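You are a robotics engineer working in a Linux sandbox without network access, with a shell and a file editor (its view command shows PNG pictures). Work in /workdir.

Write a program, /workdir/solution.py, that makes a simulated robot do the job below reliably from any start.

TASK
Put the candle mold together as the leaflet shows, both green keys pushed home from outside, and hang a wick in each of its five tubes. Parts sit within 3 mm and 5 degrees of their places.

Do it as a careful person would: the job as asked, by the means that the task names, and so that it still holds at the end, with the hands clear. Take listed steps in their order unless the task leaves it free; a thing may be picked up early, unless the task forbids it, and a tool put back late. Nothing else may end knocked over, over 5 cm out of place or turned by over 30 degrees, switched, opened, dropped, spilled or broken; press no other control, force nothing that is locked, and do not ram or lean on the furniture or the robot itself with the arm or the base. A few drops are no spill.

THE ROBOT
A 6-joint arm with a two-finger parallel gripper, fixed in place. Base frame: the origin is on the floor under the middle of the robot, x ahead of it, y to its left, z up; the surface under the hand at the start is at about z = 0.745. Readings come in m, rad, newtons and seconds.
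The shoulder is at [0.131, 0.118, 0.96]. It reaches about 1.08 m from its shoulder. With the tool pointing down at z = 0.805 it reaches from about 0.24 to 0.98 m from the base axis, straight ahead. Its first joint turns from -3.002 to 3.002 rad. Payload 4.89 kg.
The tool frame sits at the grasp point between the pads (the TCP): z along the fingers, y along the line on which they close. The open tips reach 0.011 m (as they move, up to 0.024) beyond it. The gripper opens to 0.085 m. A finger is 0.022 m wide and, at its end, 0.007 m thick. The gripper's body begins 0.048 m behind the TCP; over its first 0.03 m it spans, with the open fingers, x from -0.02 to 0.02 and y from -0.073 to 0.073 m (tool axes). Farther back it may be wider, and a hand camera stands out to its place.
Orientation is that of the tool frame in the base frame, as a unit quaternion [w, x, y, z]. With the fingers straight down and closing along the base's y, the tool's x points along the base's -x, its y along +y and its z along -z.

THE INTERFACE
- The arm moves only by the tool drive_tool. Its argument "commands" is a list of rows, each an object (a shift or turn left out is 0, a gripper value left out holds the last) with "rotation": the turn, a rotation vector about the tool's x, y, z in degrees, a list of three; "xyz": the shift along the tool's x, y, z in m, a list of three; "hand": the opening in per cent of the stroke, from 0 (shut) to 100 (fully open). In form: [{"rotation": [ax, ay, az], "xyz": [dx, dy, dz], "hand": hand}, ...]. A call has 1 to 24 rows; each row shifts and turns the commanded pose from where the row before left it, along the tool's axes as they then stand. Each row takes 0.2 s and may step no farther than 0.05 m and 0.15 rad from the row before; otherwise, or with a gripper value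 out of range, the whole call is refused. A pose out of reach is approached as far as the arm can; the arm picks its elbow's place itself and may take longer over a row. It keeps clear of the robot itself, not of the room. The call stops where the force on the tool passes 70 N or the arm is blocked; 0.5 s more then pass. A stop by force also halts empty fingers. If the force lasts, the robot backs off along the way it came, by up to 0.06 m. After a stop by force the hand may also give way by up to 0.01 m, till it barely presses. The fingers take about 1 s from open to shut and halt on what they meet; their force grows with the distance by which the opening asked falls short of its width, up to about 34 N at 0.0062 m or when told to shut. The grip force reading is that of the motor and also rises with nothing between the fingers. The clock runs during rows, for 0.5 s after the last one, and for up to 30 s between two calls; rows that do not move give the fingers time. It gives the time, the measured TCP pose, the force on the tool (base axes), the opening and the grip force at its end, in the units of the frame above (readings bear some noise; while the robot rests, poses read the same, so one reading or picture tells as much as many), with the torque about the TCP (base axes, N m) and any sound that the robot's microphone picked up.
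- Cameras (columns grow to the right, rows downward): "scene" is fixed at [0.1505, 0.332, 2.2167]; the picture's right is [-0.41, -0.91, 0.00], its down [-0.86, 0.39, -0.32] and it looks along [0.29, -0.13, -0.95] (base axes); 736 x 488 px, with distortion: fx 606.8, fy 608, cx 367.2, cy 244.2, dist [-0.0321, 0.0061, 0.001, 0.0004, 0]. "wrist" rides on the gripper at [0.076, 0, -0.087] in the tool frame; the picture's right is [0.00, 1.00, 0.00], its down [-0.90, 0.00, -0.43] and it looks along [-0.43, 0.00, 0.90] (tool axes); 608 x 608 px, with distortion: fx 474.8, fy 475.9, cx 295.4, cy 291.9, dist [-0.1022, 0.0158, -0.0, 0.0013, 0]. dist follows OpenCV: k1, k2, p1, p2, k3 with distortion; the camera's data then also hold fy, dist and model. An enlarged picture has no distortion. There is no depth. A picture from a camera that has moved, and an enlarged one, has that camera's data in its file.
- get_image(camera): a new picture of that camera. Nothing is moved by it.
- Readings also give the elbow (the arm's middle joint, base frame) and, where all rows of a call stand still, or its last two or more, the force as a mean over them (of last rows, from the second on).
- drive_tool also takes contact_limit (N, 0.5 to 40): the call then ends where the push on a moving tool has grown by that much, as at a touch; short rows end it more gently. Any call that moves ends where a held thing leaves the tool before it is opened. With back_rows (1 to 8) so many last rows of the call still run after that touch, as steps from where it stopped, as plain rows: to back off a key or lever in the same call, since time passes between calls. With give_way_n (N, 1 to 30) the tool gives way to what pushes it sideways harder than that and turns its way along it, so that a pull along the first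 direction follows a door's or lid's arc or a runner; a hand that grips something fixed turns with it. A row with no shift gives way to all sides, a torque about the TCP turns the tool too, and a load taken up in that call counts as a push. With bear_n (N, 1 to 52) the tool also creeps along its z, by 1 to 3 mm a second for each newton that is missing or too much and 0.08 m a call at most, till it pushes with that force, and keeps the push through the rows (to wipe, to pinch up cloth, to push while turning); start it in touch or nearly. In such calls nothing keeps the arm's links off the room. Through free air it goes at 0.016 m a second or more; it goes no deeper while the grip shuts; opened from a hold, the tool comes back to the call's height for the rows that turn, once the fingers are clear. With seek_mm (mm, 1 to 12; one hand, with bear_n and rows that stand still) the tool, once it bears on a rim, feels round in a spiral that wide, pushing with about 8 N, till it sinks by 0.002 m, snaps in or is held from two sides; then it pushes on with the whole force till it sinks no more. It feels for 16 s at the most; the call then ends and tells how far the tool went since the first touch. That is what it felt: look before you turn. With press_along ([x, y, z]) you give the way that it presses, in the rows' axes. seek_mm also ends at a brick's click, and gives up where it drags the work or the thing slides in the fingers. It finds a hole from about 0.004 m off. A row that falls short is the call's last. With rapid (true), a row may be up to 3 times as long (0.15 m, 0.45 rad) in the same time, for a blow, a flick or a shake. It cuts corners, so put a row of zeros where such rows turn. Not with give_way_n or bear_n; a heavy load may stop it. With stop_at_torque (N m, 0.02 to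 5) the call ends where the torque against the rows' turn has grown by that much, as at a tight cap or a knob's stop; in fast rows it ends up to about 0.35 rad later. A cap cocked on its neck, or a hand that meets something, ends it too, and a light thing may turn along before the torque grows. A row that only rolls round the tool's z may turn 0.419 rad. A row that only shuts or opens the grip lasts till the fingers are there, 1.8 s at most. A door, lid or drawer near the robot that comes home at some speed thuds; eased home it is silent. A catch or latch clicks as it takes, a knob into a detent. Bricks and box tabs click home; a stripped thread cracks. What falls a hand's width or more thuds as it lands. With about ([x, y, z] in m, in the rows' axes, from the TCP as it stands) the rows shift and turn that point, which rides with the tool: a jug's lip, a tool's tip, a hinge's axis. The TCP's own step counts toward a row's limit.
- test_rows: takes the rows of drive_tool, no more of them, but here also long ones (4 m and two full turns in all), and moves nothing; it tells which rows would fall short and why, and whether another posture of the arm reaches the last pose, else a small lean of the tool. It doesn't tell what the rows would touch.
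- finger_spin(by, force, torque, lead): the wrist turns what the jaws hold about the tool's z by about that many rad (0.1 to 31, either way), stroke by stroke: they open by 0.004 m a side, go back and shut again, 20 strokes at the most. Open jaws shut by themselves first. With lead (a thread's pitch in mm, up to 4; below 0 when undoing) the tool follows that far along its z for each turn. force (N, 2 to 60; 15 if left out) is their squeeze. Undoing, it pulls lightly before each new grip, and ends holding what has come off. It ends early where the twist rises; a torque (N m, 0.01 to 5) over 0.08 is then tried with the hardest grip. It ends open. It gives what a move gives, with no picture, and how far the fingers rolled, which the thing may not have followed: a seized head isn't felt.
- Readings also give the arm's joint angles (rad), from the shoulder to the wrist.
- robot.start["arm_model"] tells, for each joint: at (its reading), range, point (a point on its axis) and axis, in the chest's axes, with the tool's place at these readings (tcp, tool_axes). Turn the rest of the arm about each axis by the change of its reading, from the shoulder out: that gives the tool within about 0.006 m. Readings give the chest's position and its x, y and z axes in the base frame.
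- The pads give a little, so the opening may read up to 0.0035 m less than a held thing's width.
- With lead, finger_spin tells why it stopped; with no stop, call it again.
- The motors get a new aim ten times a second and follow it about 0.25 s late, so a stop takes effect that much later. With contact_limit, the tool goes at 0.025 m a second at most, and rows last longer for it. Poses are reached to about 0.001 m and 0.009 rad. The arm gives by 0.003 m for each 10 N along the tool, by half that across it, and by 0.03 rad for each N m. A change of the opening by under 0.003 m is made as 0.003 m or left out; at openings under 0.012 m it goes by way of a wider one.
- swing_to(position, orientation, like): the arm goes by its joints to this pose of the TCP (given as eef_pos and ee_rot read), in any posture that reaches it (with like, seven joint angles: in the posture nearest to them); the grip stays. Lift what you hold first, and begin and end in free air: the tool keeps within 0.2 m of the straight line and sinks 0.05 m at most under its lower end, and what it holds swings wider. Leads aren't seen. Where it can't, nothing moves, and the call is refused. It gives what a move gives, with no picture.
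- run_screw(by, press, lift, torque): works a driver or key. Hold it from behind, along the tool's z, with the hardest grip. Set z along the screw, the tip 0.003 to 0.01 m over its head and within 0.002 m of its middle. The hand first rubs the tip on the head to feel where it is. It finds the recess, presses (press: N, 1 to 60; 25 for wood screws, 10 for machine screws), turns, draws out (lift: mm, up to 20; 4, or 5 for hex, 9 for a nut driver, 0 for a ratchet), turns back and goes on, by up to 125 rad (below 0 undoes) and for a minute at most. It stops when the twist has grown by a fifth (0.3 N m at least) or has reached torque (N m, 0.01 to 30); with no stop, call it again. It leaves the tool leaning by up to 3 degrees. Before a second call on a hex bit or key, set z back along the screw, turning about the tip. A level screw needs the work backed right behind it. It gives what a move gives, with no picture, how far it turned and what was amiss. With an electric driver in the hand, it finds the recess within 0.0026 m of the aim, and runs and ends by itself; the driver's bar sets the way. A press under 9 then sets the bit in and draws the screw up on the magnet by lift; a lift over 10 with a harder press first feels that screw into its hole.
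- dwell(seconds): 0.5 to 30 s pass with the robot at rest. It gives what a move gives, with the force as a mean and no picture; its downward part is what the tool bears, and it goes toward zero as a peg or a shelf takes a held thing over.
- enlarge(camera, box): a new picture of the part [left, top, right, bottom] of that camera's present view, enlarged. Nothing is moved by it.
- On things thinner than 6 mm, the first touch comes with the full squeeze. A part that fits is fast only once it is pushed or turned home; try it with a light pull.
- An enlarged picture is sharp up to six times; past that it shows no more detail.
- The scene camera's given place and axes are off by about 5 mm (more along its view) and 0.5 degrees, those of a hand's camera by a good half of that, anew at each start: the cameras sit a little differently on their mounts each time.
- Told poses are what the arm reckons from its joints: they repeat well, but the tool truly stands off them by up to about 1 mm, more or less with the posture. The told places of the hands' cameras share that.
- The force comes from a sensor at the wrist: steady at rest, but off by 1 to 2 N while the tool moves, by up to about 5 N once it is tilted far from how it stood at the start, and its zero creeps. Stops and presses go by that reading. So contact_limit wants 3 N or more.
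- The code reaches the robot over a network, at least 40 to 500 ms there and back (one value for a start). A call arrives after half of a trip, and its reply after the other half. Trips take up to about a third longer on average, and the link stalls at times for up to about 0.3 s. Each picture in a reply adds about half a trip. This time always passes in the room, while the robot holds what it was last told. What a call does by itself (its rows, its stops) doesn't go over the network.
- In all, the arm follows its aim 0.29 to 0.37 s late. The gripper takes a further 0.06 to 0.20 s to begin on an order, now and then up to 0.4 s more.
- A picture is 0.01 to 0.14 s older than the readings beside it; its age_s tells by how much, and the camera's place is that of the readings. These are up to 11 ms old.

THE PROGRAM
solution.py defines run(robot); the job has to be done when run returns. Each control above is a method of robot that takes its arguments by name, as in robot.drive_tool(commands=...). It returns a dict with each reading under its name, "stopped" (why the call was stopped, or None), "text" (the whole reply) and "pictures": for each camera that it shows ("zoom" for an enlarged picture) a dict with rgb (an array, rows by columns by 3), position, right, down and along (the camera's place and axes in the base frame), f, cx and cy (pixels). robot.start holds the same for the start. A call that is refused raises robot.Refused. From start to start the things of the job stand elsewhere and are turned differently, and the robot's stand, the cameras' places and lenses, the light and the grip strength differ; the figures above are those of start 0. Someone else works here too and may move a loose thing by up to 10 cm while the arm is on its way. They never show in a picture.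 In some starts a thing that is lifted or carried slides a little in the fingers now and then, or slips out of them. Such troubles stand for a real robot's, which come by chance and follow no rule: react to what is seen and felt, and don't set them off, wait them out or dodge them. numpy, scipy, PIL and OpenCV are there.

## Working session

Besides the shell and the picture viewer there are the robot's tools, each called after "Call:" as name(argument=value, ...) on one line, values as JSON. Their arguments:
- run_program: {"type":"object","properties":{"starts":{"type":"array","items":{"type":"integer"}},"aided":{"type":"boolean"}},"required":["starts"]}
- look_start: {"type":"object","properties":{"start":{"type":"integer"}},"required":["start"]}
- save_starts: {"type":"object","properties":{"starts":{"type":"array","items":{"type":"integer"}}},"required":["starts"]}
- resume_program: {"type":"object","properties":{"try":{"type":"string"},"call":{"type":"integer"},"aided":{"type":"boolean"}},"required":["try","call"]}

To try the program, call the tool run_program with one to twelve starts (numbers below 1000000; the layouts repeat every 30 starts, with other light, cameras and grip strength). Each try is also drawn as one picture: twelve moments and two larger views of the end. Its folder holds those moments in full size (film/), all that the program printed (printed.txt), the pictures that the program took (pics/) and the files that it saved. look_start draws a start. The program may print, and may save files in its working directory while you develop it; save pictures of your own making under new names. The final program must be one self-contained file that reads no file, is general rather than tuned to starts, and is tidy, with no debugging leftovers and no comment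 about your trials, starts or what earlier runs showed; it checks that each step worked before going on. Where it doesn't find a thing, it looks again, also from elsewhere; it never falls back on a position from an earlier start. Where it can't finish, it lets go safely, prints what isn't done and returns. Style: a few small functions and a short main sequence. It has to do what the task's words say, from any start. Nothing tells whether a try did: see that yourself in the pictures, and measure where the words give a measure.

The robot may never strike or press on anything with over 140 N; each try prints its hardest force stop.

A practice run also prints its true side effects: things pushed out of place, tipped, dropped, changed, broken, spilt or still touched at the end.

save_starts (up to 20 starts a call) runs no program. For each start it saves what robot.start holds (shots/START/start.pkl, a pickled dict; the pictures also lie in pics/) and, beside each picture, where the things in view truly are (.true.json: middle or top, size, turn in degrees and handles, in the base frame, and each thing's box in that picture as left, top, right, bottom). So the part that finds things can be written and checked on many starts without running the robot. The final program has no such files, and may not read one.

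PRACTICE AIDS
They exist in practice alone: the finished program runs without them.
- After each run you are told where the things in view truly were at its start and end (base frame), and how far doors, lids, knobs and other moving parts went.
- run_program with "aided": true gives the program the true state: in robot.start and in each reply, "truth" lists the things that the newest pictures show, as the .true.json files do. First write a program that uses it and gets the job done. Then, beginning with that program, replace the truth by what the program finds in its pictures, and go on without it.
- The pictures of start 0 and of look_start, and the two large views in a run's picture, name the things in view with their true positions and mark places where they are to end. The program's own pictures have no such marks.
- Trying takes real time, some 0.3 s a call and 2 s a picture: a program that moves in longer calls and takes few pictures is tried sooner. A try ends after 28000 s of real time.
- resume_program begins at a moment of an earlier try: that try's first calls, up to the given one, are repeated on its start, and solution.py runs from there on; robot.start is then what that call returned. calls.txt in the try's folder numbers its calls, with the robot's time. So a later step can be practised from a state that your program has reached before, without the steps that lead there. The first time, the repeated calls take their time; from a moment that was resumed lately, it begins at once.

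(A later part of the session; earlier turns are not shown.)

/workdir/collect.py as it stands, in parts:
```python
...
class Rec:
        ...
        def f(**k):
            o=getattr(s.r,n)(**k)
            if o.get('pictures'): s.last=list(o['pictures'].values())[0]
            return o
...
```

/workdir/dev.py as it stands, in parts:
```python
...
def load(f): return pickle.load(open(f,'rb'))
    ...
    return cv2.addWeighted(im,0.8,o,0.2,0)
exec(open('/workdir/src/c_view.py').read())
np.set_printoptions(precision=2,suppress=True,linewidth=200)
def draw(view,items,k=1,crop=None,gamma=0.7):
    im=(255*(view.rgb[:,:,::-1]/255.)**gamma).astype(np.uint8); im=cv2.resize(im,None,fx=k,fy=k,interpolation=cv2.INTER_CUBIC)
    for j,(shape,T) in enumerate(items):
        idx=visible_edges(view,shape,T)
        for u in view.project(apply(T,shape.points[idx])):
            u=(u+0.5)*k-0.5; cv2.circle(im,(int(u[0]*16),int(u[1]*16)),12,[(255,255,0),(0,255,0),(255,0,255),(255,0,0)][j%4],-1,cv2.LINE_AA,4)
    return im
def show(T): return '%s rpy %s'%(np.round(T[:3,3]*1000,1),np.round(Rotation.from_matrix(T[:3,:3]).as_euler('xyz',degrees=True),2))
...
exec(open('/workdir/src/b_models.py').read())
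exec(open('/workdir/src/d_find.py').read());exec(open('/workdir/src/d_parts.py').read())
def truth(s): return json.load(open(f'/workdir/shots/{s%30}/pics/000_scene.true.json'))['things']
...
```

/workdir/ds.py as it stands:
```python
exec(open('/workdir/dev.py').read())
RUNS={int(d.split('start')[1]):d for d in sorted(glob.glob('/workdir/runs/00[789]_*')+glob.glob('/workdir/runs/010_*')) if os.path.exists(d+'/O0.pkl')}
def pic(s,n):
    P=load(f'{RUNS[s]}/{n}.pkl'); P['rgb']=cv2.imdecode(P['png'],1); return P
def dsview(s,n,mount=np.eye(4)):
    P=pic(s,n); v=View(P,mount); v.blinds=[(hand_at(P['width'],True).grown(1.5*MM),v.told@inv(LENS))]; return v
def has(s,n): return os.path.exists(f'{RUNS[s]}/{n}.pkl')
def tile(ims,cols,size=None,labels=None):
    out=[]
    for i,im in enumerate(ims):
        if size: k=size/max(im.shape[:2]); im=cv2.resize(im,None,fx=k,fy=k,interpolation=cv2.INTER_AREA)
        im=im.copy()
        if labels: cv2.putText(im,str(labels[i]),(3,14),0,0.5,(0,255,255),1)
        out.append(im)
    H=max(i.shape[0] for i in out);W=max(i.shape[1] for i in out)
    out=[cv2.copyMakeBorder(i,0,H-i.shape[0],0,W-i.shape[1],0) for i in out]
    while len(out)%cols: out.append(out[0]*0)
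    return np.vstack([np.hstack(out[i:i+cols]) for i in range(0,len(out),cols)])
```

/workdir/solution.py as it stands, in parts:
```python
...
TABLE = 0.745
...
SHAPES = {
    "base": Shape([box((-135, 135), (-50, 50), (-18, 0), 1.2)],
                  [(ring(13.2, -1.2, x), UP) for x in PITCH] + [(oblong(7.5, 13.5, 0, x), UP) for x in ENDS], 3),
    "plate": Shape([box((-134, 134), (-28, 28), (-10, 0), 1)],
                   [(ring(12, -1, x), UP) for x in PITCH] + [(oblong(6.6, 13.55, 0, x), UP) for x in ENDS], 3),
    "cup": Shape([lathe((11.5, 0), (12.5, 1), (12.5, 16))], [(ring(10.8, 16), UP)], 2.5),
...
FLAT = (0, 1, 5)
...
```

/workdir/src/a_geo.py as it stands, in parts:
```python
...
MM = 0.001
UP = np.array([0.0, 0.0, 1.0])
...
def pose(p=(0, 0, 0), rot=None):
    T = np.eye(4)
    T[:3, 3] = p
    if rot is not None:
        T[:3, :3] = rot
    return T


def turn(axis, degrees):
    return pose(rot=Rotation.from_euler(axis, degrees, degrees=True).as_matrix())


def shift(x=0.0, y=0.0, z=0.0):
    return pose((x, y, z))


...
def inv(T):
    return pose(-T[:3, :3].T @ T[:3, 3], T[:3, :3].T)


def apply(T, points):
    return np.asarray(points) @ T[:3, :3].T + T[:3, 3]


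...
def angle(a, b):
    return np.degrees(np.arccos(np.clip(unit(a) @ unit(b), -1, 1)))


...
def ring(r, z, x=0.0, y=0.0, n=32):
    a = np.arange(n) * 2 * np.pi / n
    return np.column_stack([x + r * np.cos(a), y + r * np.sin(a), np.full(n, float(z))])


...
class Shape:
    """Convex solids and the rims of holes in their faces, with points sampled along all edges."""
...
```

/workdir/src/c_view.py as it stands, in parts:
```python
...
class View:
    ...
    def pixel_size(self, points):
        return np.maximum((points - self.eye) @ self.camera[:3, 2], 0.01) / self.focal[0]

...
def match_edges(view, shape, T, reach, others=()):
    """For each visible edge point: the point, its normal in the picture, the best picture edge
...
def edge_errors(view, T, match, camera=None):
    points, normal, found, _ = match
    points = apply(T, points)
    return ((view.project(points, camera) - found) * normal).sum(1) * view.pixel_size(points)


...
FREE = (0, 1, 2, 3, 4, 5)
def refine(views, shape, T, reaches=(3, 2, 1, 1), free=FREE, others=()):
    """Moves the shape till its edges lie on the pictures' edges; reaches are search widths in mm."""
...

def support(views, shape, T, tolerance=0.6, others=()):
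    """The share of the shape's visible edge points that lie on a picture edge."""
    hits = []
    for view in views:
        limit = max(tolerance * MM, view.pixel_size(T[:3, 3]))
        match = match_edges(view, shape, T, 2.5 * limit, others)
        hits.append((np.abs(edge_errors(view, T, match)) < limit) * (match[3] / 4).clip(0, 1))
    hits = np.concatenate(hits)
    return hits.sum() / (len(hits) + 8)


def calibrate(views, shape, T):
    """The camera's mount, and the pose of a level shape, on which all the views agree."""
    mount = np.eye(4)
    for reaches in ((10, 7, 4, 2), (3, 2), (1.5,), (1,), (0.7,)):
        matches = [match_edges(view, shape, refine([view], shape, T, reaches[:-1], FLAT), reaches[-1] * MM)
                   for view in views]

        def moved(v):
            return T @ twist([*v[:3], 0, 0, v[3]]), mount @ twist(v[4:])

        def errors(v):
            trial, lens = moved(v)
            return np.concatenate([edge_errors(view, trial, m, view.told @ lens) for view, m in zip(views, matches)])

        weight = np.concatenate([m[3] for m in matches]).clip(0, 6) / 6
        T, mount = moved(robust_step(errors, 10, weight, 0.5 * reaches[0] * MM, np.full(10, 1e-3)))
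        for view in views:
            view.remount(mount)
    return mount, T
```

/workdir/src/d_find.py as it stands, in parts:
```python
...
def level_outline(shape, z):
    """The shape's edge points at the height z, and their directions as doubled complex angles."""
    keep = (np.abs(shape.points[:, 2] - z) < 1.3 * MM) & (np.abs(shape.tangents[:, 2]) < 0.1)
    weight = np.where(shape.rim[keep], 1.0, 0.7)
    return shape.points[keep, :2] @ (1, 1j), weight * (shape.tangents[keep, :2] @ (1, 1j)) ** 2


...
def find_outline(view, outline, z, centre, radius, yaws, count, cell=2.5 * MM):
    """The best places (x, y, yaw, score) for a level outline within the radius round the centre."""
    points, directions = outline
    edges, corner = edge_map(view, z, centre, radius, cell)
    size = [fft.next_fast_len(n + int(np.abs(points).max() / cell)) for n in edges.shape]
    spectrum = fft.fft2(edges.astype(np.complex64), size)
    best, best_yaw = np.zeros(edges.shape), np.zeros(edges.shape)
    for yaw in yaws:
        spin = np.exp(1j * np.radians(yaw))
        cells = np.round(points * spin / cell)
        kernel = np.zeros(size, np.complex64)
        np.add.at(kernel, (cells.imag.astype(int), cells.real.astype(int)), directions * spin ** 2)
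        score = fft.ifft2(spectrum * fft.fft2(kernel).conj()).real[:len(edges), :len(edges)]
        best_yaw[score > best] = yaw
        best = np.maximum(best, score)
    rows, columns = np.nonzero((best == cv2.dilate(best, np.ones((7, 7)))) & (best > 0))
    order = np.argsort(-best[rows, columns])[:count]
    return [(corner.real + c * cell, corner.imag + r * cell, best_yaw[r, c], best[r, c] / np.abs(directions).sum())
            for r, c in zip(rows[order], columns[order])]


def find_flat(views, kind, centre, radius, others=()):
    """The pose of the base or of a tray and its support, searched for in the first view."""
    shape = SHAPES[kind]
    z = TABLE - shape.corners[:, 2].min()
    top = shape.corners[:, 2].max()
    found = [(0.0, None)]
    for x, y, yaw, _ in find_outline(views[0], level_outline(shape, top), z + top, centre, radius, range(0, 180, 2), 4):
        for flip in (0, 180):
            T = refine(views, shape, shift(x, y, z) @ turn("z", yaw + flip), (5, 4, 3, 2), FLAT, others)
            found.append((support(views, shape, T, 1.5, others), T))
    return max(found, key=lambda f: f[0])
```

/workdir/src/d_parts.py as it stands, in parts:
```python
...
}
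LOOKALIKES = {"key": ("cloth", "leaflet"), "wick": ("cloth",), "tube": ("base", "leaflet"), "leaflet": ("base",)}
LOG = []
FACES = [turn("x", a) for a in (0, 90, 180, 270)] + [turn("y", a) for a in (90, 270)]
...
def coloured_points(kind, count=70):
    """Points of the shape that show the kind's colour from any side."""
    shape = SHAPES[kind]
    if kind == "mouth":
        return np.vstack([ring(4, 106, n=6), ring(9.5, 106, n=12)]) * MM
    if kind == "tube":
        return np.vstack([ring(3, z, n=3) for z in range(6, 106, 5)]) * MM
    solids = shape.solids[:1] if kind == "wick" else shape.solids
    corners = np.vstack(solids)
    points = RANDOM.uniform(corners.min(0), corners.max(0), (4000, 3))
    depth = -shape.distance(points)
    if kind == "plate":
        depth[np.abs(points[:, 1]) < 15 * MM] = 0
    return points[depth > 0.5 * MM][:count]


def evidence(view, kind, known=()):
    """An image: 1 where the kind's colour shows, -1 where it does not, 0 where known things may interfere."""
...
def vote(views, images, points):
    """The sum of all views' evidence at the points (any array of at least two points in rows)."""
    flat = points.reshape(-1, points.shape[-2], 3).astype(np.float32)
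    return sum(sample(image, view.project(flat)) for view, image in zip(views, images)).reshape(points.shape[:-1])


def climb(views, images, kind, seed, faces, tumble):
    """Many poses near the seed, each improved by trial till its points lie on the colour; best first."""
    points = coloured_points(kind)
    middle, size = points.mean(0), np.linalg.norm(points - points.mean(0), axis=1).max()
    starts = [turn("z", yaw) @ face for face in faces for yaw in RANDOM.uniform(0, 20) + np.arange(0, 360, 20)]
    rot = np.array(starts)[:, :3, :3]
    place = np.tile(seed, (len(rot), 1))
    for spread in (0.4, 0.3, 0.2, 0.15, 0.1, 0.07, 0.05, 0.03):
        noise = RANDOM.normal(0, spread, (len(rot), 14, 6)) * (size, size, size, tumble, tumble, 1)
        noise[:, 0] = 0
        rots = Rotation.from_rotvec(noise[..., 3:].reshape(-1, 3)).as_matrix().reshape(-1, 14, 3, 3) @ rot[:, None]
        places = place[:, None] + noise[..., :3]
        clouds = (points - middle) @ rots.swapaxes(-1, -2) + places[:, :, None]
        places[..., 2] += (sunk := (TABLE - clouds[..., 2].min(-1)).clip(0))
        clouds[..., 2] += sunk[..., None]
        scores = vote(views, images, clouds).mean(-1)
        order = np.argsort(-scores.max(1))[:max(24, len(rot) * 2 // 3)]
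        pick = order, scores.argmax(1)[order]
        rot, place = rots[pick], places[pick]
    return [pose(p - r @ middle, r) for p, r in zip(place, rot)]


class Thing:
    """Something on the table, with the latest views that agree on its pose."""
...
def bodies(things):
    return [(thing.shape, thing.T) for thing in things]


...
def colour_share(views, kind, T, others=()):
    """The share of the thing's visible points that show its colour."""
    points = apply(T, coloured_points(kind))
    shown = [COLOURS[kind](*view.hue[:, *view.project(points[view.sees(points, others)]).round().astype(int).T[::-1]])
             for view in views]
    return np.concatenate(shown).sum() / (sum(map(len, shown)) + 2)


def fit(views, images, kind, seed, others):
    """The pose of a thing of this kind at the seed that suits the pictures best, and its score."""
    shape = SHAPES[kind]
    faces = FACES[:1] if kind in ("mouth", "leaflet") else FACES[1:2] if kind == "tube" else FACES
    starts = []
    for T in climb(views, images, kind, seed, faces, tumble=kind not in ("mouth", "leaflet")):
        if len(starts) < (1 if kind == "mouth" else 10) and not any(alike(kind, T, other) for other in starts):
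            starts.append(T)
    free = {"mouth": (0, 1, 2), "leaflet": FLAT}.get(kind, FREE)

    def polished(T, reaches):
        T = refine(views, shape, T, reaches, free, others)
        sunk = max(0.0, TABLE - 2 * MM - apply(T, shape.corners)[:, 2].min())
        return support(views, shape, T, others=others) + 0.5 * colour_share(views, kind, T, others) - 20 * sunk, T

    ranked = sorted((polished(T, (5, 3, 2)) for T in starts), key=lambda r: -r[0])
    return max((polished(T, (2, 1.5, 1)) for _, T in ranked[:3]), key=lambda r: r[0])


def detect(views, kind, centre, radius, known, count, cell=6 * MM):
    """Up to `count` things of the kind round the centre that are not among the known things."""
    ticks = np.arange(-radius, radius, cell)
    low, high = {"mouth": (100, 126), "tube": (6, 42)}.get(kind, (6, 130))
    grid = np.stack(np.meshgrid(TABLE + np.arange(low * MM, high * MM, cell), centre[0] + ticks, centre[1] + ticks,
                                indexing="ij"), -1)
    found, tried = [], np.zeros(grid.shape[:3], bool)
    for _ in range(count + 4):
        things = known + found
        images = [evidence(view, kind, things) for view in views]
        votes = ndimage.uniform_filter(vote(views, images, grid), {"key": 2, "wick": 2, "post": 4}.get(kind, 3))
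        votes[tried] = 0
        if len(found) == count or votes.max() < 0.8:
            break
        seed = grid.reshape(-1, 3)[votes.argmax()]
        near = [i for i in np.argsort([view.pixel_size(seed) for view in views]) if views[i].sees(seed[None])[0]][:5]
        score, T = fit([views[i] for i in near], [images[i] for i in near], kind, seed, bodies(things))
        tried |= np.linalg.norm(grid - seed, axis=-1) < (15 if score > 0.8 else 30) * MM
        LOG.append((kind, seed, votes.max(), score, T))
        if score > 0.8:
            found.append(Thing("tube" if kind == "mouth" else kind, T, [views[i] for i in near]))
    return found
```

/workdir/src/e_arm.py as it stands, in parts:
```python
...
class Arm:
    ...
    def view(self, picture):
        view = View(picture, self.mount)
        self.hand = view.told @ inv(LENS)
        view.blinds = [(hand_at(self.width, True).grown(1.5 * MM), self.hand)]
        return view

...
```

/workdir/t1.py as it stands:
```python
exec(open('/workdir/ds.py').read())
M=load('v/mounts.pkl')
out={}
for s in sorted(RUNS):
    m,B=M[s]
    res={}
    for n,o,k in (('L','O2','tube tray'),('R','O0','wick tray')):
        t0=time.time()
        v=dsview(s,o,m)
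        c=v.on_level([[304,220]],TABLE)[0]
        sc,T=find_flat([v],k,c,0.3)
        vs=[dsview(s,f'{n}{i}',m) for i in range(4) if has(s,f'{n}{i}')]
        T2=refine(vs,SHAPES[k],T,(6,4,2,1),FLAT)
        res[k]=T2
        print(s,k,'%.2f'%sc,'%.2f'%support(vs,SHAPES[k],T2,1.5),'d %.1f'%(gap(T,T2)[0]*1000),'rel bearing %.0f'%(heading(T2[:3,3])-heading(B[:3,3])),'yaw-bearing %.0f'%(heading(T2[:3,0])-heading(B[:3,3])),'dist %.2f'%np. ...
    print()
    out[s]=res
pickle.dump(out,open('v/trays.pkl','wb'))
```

```bash
cd /workdir && python3 - <<'EOF'
s=open('/workdir/src/d_find.py').read()
a=s.index('def find_flat')
s=s[:a]+'''def find_flat(views, kind, centre, radius):
    """The pose of the base or of a tray and its support, searched for in the first view."""
    shape = SHAPES[kind]
    z = TABLE - shape.corners[:, 2].min()
    starts = []
    for level in {0.0, shape.corners[:, 2].max()}:
        points, directions = level_outline(shape, level)
        middle = (points.real.min() + points.real.max()) / 2
        places = find_outline(views[0], (points - middle, directions), z + level, centre, radius, range(0, 180, 2), 4)
        starts += [shift(x, y, z) @ turn("z", yaw + flip) @ shift(-middle) for x, y, yaw in places for flip in (0, 180)]
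    poses = [refine(views, shape, T, (6, 4, 3, 2), FLAT) for T in starts]
    return max([(0.0, None)] + [(support(views, shape, T, 1.5), T) for T in poses], key=lambda f: f[0])
'''
s=s.replace('''    return [(corner.real + c * cell, corner.imag + r * cell, best_yaw[r, c], best[r, c] / np.abs(directions).sum())
            for r, c in zip(rows[order], columns[order])]''','''    return [(corner.real + c * cell, corner.imag + r * cell, best_yaw[r, c])
            for r, c in zip(rows[order], columns[order])]''').replace("(x, y, yaw, score)","(x, y, yaw)")
open('/workdir/src/d_find.py','w').write(s)
EOF
python3 t1.py
```

```text
0 tube tray 0.77 0.77 d 0.8 rel bearing 19 yaw-bearing -11 dist 0.31 3.1s | 0 wick tray 0.69 0.71 d 0.4 rel bearing -26 yaw-bearing -5 dist 0.32 2.0s | 
1 tube tray 0.70 0.74 d 0.1 rel bearing 21 yaw-bearing -0 dist 0.32 2.7s | 1 wick tray 0.70 0.59 d 0.5 rel bearing -21 yaw-bearing -181 dist 0.37 2.8s | 
2 tube tray 0.72 0.75 d 0.4 rel bearing 21 yaw-bearing -8 dist 0.33 2.8s | 2 wick tray 0.78 0.71 d 0.7 rel bearing -26 yaw-bearing -11 dist 0.31 2.6s | 
3 tube tray 0.70 0.74 d 1.1 rel bearing 23 yaw-bearing -11 dist 0.37 2.8s | 3 wick tray 0.73 0.70 d 0.7 rel bearing -21 yaw-bearing -10 dist 0.25 2.7s | 
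4 tube tray 0.70 0.73 d 0.3 rel bearing 17 yaw-bearing -10 dist 0.26 2.5s | 4 wick tray 0.82 0.74 d 0.2 rel bearing -28 yaw-bearing 8 dist 0.37 1.8s | 
5 tube tray 0.73 0.79 d 0.2 rel bearing 19 yaw-bearing -8 dist 0.32 2.9s | 5 wick tray 0.75 0.72 d 0.3 rel bearing -22 yaw-bearing -13 dist 0.30 2.6s | 
8 tube tray 0.71 0.75 d 0.7 rel bearing 21 yaw-bearing 0 dist 0.32 2.7s | 8 wick tray 0.66 0.71 d 0.6 rel bearing -20 yaw-bearing 1 dist 0.30 2.7s | 
11 tube tray 0.73 0.68 d 0.8 rel bearing 26 yaw-bearing 16 dist 0.29 2.6s | 11 wick tray 0.54 0.68 d 3.5 rel bearing -17 yaw-bearing 30 dist 0.32 2.8s | 
12 tube tray 0.73 0.67 d 0.5 rel bearing 22 yaw-bearing 12 dist 0.26 2.8s | 12 wick tray 0.66 0.67 d 0.4 rel bearing -21 yaw-bearing 20 dist 0.34 2.8s | 
13 tube tray 0.85 0.79 d 0.9 rel bearing 33 yaw-bearing 16 dist 0.40 2.8s | 13 wick tray 0.68 0.72 d 0.7 rel bearing -14 yaw-bearing 13 dist 0.23 2.7s | 
19 tube tray 0.74 0.76 d 0.3 rel bearing 21 yaw-bearing -1 dist 0.31 2.6s | 19 wick tray 0.74 0.73 d 0.5 rel bearing -21 yaw-bearing -4 dist 0.31 2.4s | 
20 tube tray 0.73 0.75 d 0.6 rel bearing 18 yaw-bearing -12 dist 0.32 2.6s | 20 wick tray 0.77 0.76 d 0.2 rel bearing -23 yaw-bearing -19 dist 0.31 2.2s | 
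25 tube tray 0.88 0.78 d 0.7 rel bearing 22 yaw-bearing -9 dist 0.32 1.7s | 25 wick tray 0.78 0.70 d 0.6 rel bearing -26 yaw-bearing -15 dist 0.32 2.6s | 
27 tube tray 0.66 0.74 d 0.5 rel bearing 19 yaw-bearing -0 dist 0.28 2.6s | 27 wick tray 0.66 0.71 d 0.9 rel bearing -24 yaw-bearing 8 dist 0.36 2.3s | 
28 tube tray 0.74 0.70 d 0.7 rel bearing 21 yaw-bearing -6 dist 0.30 2.4s | 28 wick tray 0.77 0.72 d 0.2 rel bearing -24 yaw-bearing -5 dist 0.31 2.3s | 
```

```bash
cd /workdir && python3 - <<'EOF'
s=open('/workdir/src/c_view.py').read()
a=s.index('def support'); b=s.index('def calibrate')
s=s[:a]+'''def edge_hits(views, shape, T, tolerance=0.6, others=()):
    """For each of the shape's visible edge points, how well (0 to 1) it lies on a picture edge."""
    hits = []
    for view in views:
        limit = max(tolerance * MM, view.pixel_size(T[:3, 3]))
        match = match_edges(view, shape, T, 2.5 * limit, others)
        hits.append((np.abs(edge_errors(view, T, match)) < limit) * (match[3] / 4).clip(0, 1))
    return np.concatenate(hits)


def support(views, shape, T, tolerance=0.6, others=()):
    hits = edge_hits(views, shape, T, tolerance, others)
    return hits.sum() / (len(hits) + 8)


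'''+s[b:]
open('/workdir/src/c_view.py','w').write(s)
s=open('/workdir/src/d_find.py').read()
s=s.replace('''    poses = [refine(views, shape, T, (6, 4, 3, 2), FLAT) for T in starts]
    return max([(0.0, None)] + [(support(views, shape, T, 1.5), T) for T in poses], key=lambda f: f[0])
''','''    poses = [refine(views, shape, T, (6, 4, 3, 2), FLAT) for T in starts] or [shift(*centre)]
    T = max(poses, key=lambda T: (edge_hits(views, shape, T, 1.5) - 0.35).sum())
    return support(views, shape, T, 1.5), T
''')
open('/workdir/src/d_find.py','w').write(s)
s=open('/workdir/src/d_parts.py').read()
s=s.replace('''def detect(views, kind, centre, radius, known, count, cell=6 * MM):
    """Up to `count` things of the kind round the centre that are not among the known things."""
    ticks = np.arange(-radius, radius, cell)
    low, high = {"mouth": (100, 126), "tube": (6, 42)}.get(kind, (6, 130))
    grid = np.stack(np.meshgrid(TABLE + np.arange(low * MM, high * MM, cell), centre[0] + ticks, centre[1] + ticks,
                                indexing="ij"), -1)
''','''def lattice(centre, radius, low, high, cell=6):
    """Points that fill the room round the centre, between two heights (mm) over the table."""
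    ticks = np.arange(-radius, radius, cell * MM)
    heights = TABLE + np.arange(low, high, cell) * MM
    z, x, y = np.meshgrid(heights, centre[0] + ticks, centre[1] + ticks, indexing="ij")
    return np.stack([x, y, z], -1)


def find_cloth(views, centre, radius):
    """A green heap much larger than a key, as a convex thing, if there is one."""
    grid = lattice(centre, radius, 3, 70)
    images = [evidence(view, "key") for view in views]
    green = sum(vote([view], [image], grid) > 0.5 for view, image in zip(views, images))
    labels, count = ndimage.label((green >= 2) & (vote(views, images, grid) > green - 0.5))
    sizes = np.bincount(labels.ravel(), minlength=2)[1:]
    if sizes.max() < 400:
        return []
    points = grid[labels == sizes.argmax() + 1]
    directions = np.vstack([ring(1, z, n=12) for z in (-2, 0, 0.7, 2.5)])
    corners = points[(points @ directions.T).argmax(0)]
    return [Thing("cloth", pose(points.mean(0)), shape=Shape([(corners - points.mean(0)) / MM], spacing=8))]


def find_leaflet(views, centre, radius, known):
    """The leaflet on its stand, near enough to keep the hand off it, if it is there."""
    grid = lattice(centre, radius, 60, 200, 20)
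    images = [evidence(view, "leaflet", known) for view in views]
    votes = ndimage.uniform_filter(vote(views, images, grid), 3)
    T = climb(views, images, "leaflet", grid.reshape(-1, 3)[votes.argmax()], FACES[:1], tumble=False)[0]
    T = refine(views, SHAPES["leaflet"], T, (30, 20, 12, 6, 3), FLAT)
    return [Thing("leaflet", T)] if colour_share(views, "leaflet", T) > 0.4 else []


def detect(views, kind, centre, radius, known, count):
    """Up to `count` things of the kind round the centre that are not among the known things."""
    grid = lattice(centre, radius, *{"mouth": (100, 126), "tube": (6, 42)}.get(kind, (6, 130)))
''')
s=s.replace('''        places[..., 2] += (sunk := (TABLE - clouds[..., 2].min(-1)).clip(0))
''','''        sunk = (TABLE - clouds[..., 2].min(-1)).clip(-1 if kind == "leaflet" else 0)
        places[..., 2] += sunk
''')
s=s.replace('''    if kind == "tube":
        return np.vstack([ring(3''','''    if kind == "leaflet":
        sheet = itertools.product([0], np.linspace(-200, 200, 11), np.linspace(0, 290, 7))
        return apply(turn("y", 30), list(sheet)) * MM
    if kind == "tube":
        return np.vstack([ring(3''')
s=s.replace('''FACES[:1] if kind in ("mouth", "leaflet") else''','''FACES[:1] if kind == "mouth" else''').replace('tumble=kind not in ("mouth", "leaflet")','tumble=kind != "mouth"').replace('''free = {"mouth": (0, 1, 2), "leaflet": FLAT}.get(kind, FREE)''','''free = (0, 1, 2) if kind == "mouth" else FREE''')
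open('/workdir/src/d_parts.py','w').write(s)
s=open('/workdir/t1.py').read()
s=s.replace("find_flat([v],k","find_flat([v,dsview(s,'O1',m)],k")
open('/workdir/t1.py','w').write(s)
EOF
python3 t1.py | awk '{print $1,$4,$5,$12,$20,$21,$28}' | column -c 200
cat > t2.py <<'EOF'
import sys
exec(open('/workdir/ds.py').read())
M=load('v/mounts.pkl'); TR=load('v/trays.pkl')
def world(s,verbose=True):
    m,B=M[s]; t0=time.time()
    V={n:dsview(s,n,m) for n in ('O0','O1','O2','L0','L1','L2','L3','R0','R1','R2','R3') if has(s,n)}
    vs=list(V.values())
    known=[Thing('base',B)]+[Thing(k,T) for k,T in TR[s].items()]
    known+=find_leaflet(vs,B[:3,3],0.5,known)
    known+=find_cloth(vs,TR[s]['wick tray'][:3,3],0.45)
    LOG.clear()
    for kind,n in (('plate',1),('mouth',5),('post',2),('cup',5),('key',2),('tube',5),('wick',5)):
        t1=time.time()
        if kind=='tube': n-=sum(t.kind=='tube' for t in known)
        if n: known+=detect(vs,kind,B[:3,3],0.55,known,n)
        if verbose: print('  ',kind,' '.join('%.1f/%.2f'%(l[2],l[3]) for l in LOG if l[0]==kind),'%.1fs'%(time.time()-t1))
    errs=[]
    for t in truth(s):
        k=t['name'].split()[-1]
        c=[x for x in known if x.kind==k]
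        if not c: errs.append(k+' missing'); continue
        x=min(c,key=lambda x:np.linalg.norm(x.middle-t['centre'])); d=np.linalg.norm(x.middle-t['centre'])*1000; a=angle(x.T[:3,2],UP)-t['tilt']
        if d>2.7 or abs(a)>4: errs.append('%s d%.1f a%.0f'%(k,d,a))
    print(s,[t.kind for t in known if t.kind in('leaflet','cloth')],errs,'tilts',[(t.kind,round(angle(t.T[:3,2],UP))) for t in known if t.kind in('post','key','plate')],'%.0fs'%(time.time()-t0),flush=True)
    for t in known: t.views=[]
    pickle.dump([(t.kind,t.T,t.shape.solids[0] if t.kind=='cloth' else None) for t in known],open(f'v/world{s}.pkl','wb'))
    return V,known
if __name__=='__main__':
    for s in map(int,sys.argv[1:]):
        V,known=world(s)
        cv2.imwrite(f'v/w{s}.png',tile([draw(V[n],bodies(known)) for n in ('L3','L2','R3')],3))
EOF
python3 t2.py 2
```

```text
   plate 6.6/1.08 6.8s
   mouth 6.5/0.84 6.1/0.68 6.0/0.62 6.0/0.83 6.0/0.72 5.9/0.88 5.7/0.63 5.5/0.66 5.5/0.64 3.8s
   post 4.2/0.80 3.5/0.81 10.1s
   cup 6.0/1.06 5.9/1.26 5.6/1.03 4.8/1.09 3.6/1.28 15.4s
   key 5.6/1.22 5.6/1.12 6.1s
   tube 6.9/0.82 6.4/0.81 5.0s
   wick 5.1/0.77 3.3/0.72 2.7/0.69 2.1/0.69 2.0/0.73 2.0/0.69 2.0/0.75 2.0/0.79 1.8/0.69 35.5s
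2 ['leaflet', 'cloth'] ['cup d0.9 a108', 'tube d241.7 a0', 'wick missing', 'cup d2.8 a177', 'tube d191.5 a0', 'wick missing', 'cup d1.4 a112', 'tube d168.0 a0', 'wick missing', 'cup d2.6 a83', 'tube d264.7 a0', 'wick missing', 'cup d2.4 a112', 'tube d161.0 a-89', 'wick missing'] tilts [('plate', 171), ('post', 178), ('post', 8), ('key', 1), ('key', 1)] 86sbash: column: command not found
```

View /workdir/v/w2.png

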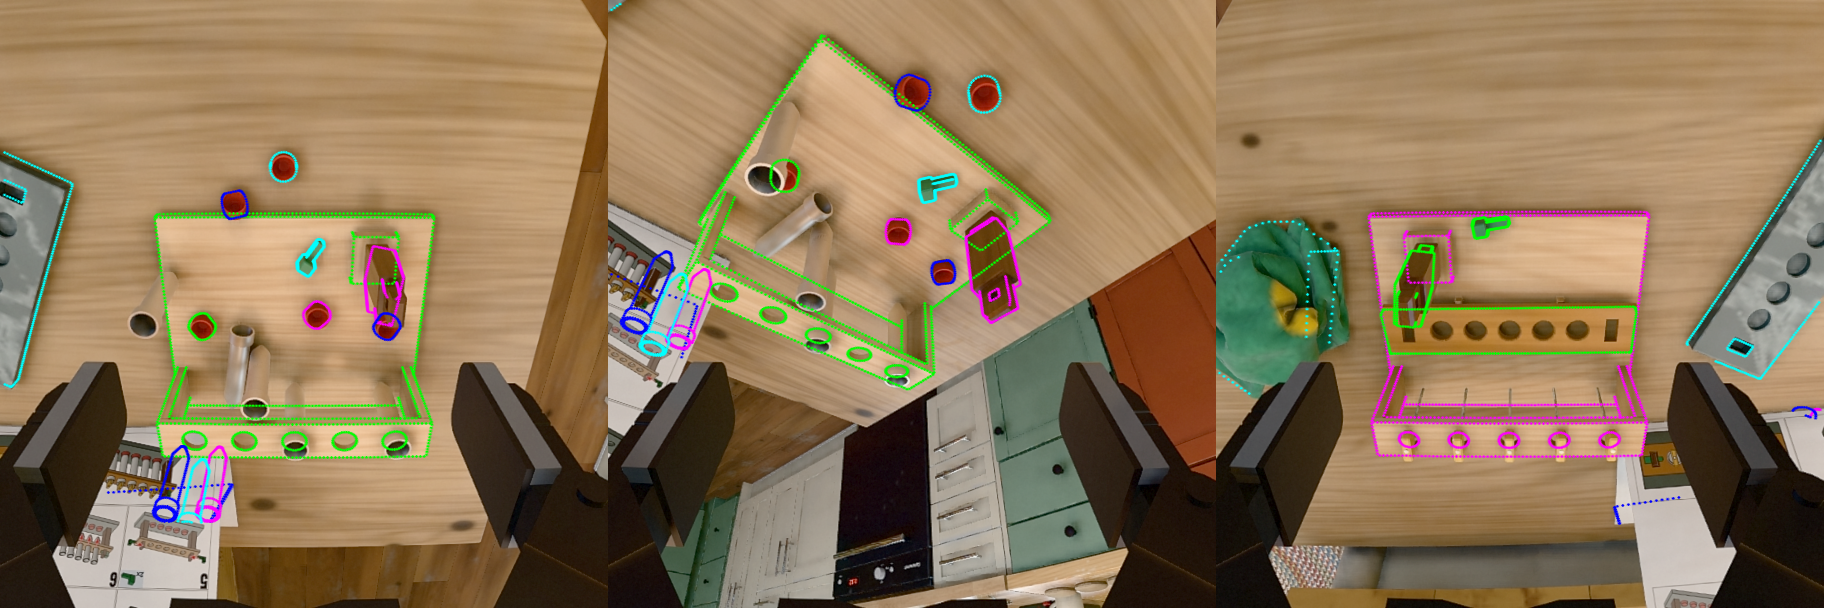

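```bash
cd /workdir && python3 - <<'EOF'
s=open('/workdir/src/d_parts.py').read()
s=s.replace('''    def polished(T, reaches):
        T = refine(views, shape, T, reaches, free, others)
        sunk = max(0.0, TABLE - 2 * MM - apply(T, shape.corners)[:, 2].min())
        return support(views, shape, T, others=others) + 0.5 * colour_share(views, kind, T, others) - 20 * sunk, T

    ranked = sorted((polished(T, (5, 3, 2)) for T in starts), key=lambda r: -r[0])
    return max((polished(T, (2, 1.5, 1)) for _, T in ranked[:3]), key=lambda r: r[0])
''','''    def polished(T, reaches):
        T = refine(views, shape, T, reaches, free, others)
        sunk = max(0.0, TABLE - 2 * MM - apply(T, shape.corners)[:, 2].min())
        colour = colour_share(views, kind, T, others) - 40 * sunk
        hits = edge_hits(views, shape, T, others=others)
        return (hits - 0.3).sum().clip(0) * colour, hits.sum() / (len(hits) + 8) + 0.5 * colour, T

    ranked = sorted((polished(T, (5, 3, 2)) for T in starts), key=lambda r: -r[0])
    return max((polished(T, (2, 1.5, 1)) for _, _, T in ranked[:3]), key=lambda r: r[0])[1:]
''')
s=s.replace('''        scores = vote(views, images, clouds).mean(-1)
''','''        scores = vote(views, images, clouds) @ signs
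''')
s=s.replace('''    points = coloured_points(kind)
    middle, size''','''    points = coloured_points(kind)
    signs = np.ones(len(points))
    if kind == "leaflet":
        before = np.linspace((-0.02, -0.2, 0), (-0.02, 0.2, 0), 11)
        points, signs = np.vstack([points, before]), np.r_[signs, np.full(len(before), -3)]
    middle, size''')
s=s.replace('''"tube": ("base", "leaflet"), "leaflet": ("base",)}''','''"tube": ("base", "leaflet"), "leaflet": ("base",),
              "mouth": ("leaflet", "cloth")}''')
s=s.replace('''    images = [evidence(view, "leaflet", known) for view in views]
''','''    images = [cv2.morphologyEx(evidence(view, "leaflet", known), cv2.MORPH_CLOSE, np.ones((31, 31))) for view in views]
    images = [np.minimum(image, 3 * image) for image in images]
''')
open('/workdir/src/d_parts.py','w').write(s)
EOF
python3 t1.py | awk '{printf "%s: %s %s %s / %s %s %s\n", $1,$4,$5,$12,$20,$21,$28}'
cat > t.py <<'EOF'
exec(open('/workdir/ds.py').read())
M=load('v/mounts.pkl'); TR=load('v/trays.pkl'); ims=[]
for s in sorted(RUNS):
    m,B=M[s]; t0=time.time()
    V={n:dsview(s,n,m) for n in ('O0','O1','O2','B3','L1','R2') if has(s,n)}
    vs=list(V.values())
    known=[Thing('base',B)]+[Thing(k,T) for k,T in TR[s].items()]
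    L=find_leaflet(vs,B[:3,3],0.5,known)
    if L: print(s,show(inv(TR[s]['tube tray'])@L[0].T),'%.2f %.2f'%(support(vs,SHAPES['leaflet'],L[0].T,3),colour_share(vs,'leaflet',L[0].T)),'%.1fs'%(time.time()-t0))
    else: print(s,'none')
    ims.append(draw(V['L1'],bodies(L)))
cv2.imwrite('v/a.png',tile(ims,5,320))
EOF
python3 t.py
```

```text
0: 0.76 0.77 -11 / 0.71 0.71 -5
1: 0.71 0.75 -0 / 0.69 0.72 -1
2: 0.65 0.75 -8 / 0.69 0.71 -11
3: 0.70 0.74 -11 / 0.78 0.70 -10
4: 0.74 0.73 -10 / 0.77 0.74 8
5: 0.76 0.79 -8 / 0.73 0.72 -13
8: 0.68 0.75 0 / 0.69 0.71 1
11: 0.70 0.68 16 / 0.58 0.67 30
12: 0.71 0.66 12 / 0.55 0.67 20
13: 0.80 0.79 16 / 0.71 0.72 13
19: 0.74 0.76 -1 / 0.73 0.73 -4
20: 0.71 0.75 -12 / 0.72 0.76 -19
25: 0.86 0.78 -9 / 0.77 0.70 -15
27: 0.70 0.74 -0 / 0.63 0.71 8
28: 0.74 0.70 -6 / 0.76 0.72 -5
0 [  99.8 -252.8  -12. ] rpy [0.   0.   2.12] 0.77 0.74 0.7s
1 [  93.1 -313.9  -12. ] rpy [0.   0.   2.11] 0.63 0.71 0.5s
2 [  83.2 -299.   -12. ] rpy [0.   0.   3.35] 0.63 0.74 0.5s
3 [ 104.2 -298.1  -12. ] rpy [0.   0.   2.05] 0.85 0.71 0.5s
4 [ 110.8 -311.6  -12. ] rpy [0.  0.  2.6] 0.69 0.74 0.5s
5 [ 105.3 -338.2  -12. ] rpy [0.   0.   4.64] 0.65 0.74 0.5s
8 [ 100.6 -377.4  -12. ] rpy [0.   0.   3.97] 0.67 0.74 0.5s
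11 [ 110.9 -333.3  -12. ] rpy [0.   0.   4.43] 0.48 0.78 0.5s
12 [  89.5 -213.1  -12. ] rpy [0.   0.   0.17] 0.76 0.72 0.5s
13 [ 105.5 -284.5  -12. ] rpy [0.   0.   2.19] 0.60 0.78 0.5s
19 [  79.6 -312.3  -12. ] rpy [0.   0.   2.12] 0.62 0.72 0.5s
20 [ 109.3 -311.4  -12. ] rpy [0.   0.   2.48] 0.67 0.70 0.5s
25 [ 103.3 -313.7  -12. ] rpy [0.   0.   4.18] 0.65 0.74 0.5s
27 [ 100.9 -283.9  -12. ] rpy [0.   0.   0.88] 0.68 0.69 0.5s
28 [ 108.9 -292.7  -12. ] rpy [0.   0.   3.19] 0.35 0.69 0.5s
```

View /workdir/v/a.png

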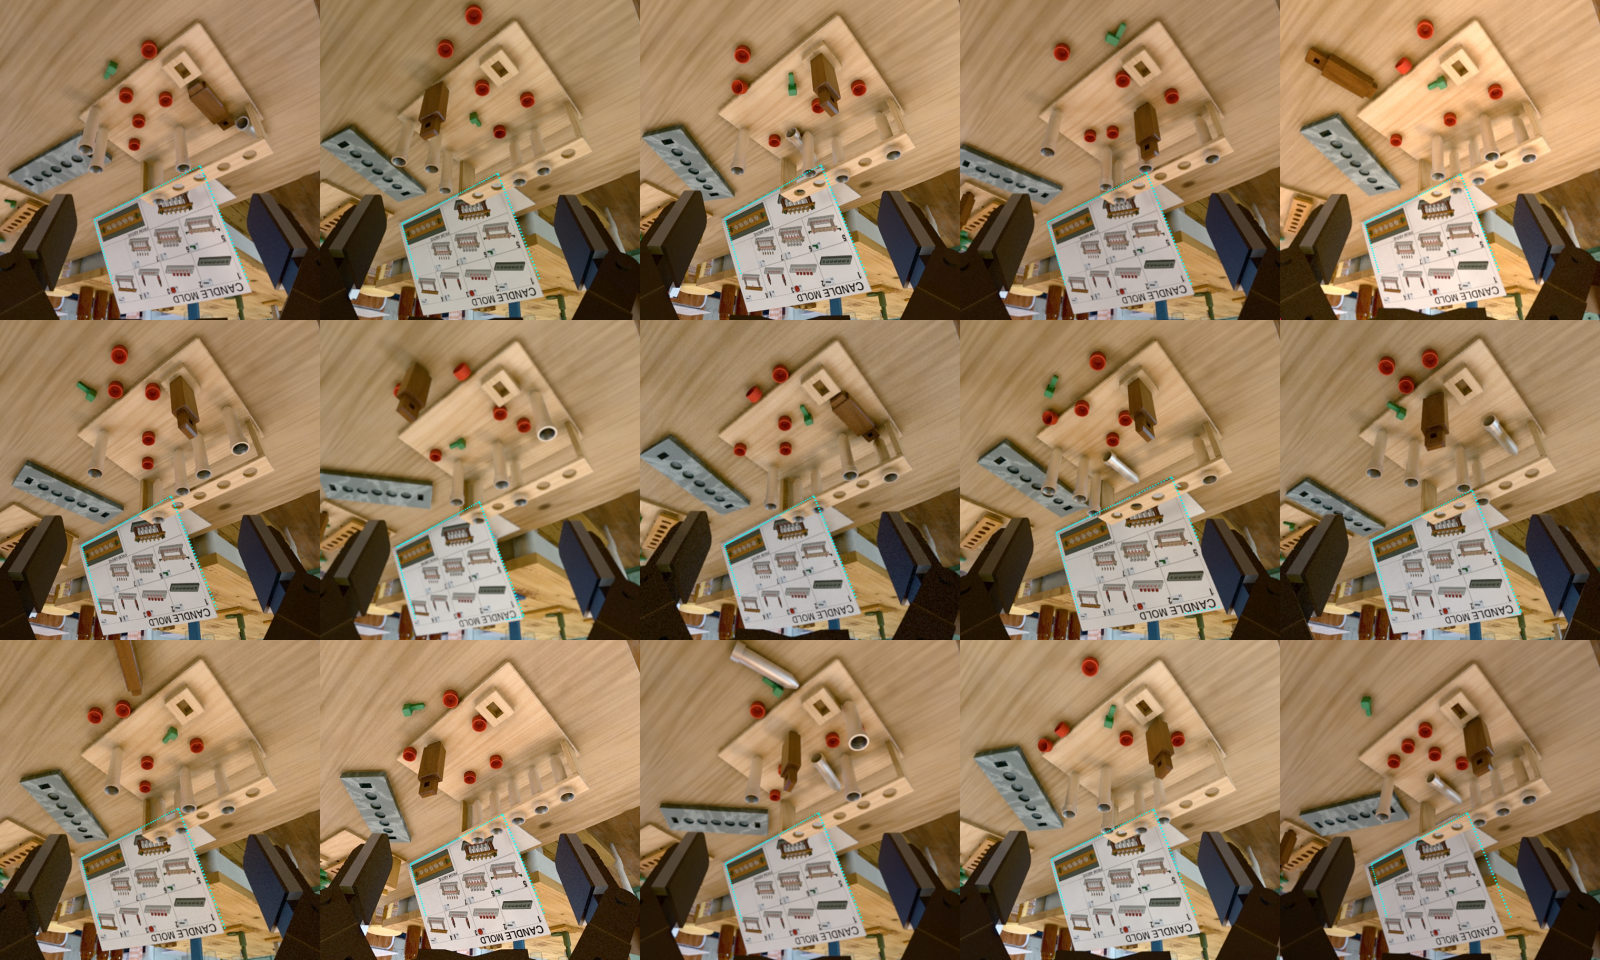

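```bash
cd /workdir && export OMP_NUM_THREADS=1 OPENBLAS_NUM_THREADS=1 && python3 -m cProfile -o v/prof t2.py 2 && python3 -c "
import pstats;pstats.Stats('v/prof').sort_stats('tottime').print_stats(10)" | tail -14 | cut -c1-150
```

```text
   plate 6.6/1.07 2.8s
   mouth 4.9/1.01 4.9/0.67 4.8/0.79 4.6/1.02 4.5/0.66 4.5/0.71 4.4/1.16 4.2/1.03 4.0/0.63 2.4s
   post 4.2/0.79 3.6/0.80 3.5/0.82 6.4s
   cup 6.0/1.28 5.9/1.18 5.6/1.03 4.8/0.99 3.6/1.04 12.4s
   key 5.6/1.23 5.6/0.98 6.7s
   tube 5.3/0.91 2.6s
   wick 5.1/0.75 3.3/0.71 2.7/0.68 2.1/0.65 2.0/0.68 2.0/0.67 2.0/0.74 2.0/0.65 1.8/0.63 18.2s
2 ['leaflet', 'cloth'] ['cup d1.3 a75', 'wick missing', 'wick missing', 'cup d1.6 a59', 'wick missing', 'cup d2.5 a100', 'wick missing', 'cup d2.7 a117', 'wick missing'] tilts [('plate', 10), ('post', 176), ('post', 15), ('key', 1), ('key', 43)] 53s

   ncalls  tottime  percall  cumtime  percall filename:lineno(function)
    56470   19.518    0.000   21.406    0.000 <string>:29(project)
   689248    3.755    0.000    3.755    0.000 {method 'reduce' of 'numpy.ufunc' objects}
    23728    3.278    0.000    6.005    0.000 <string>:141(hides)
    17486    2.336    0.000    2.336    0.000 {remap}
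     7291    1.508    0.000   19.893    0.003 <string>:53(sees)
   280572    1.315    0.000    1.364    0.000 <string>:42(apply)
```

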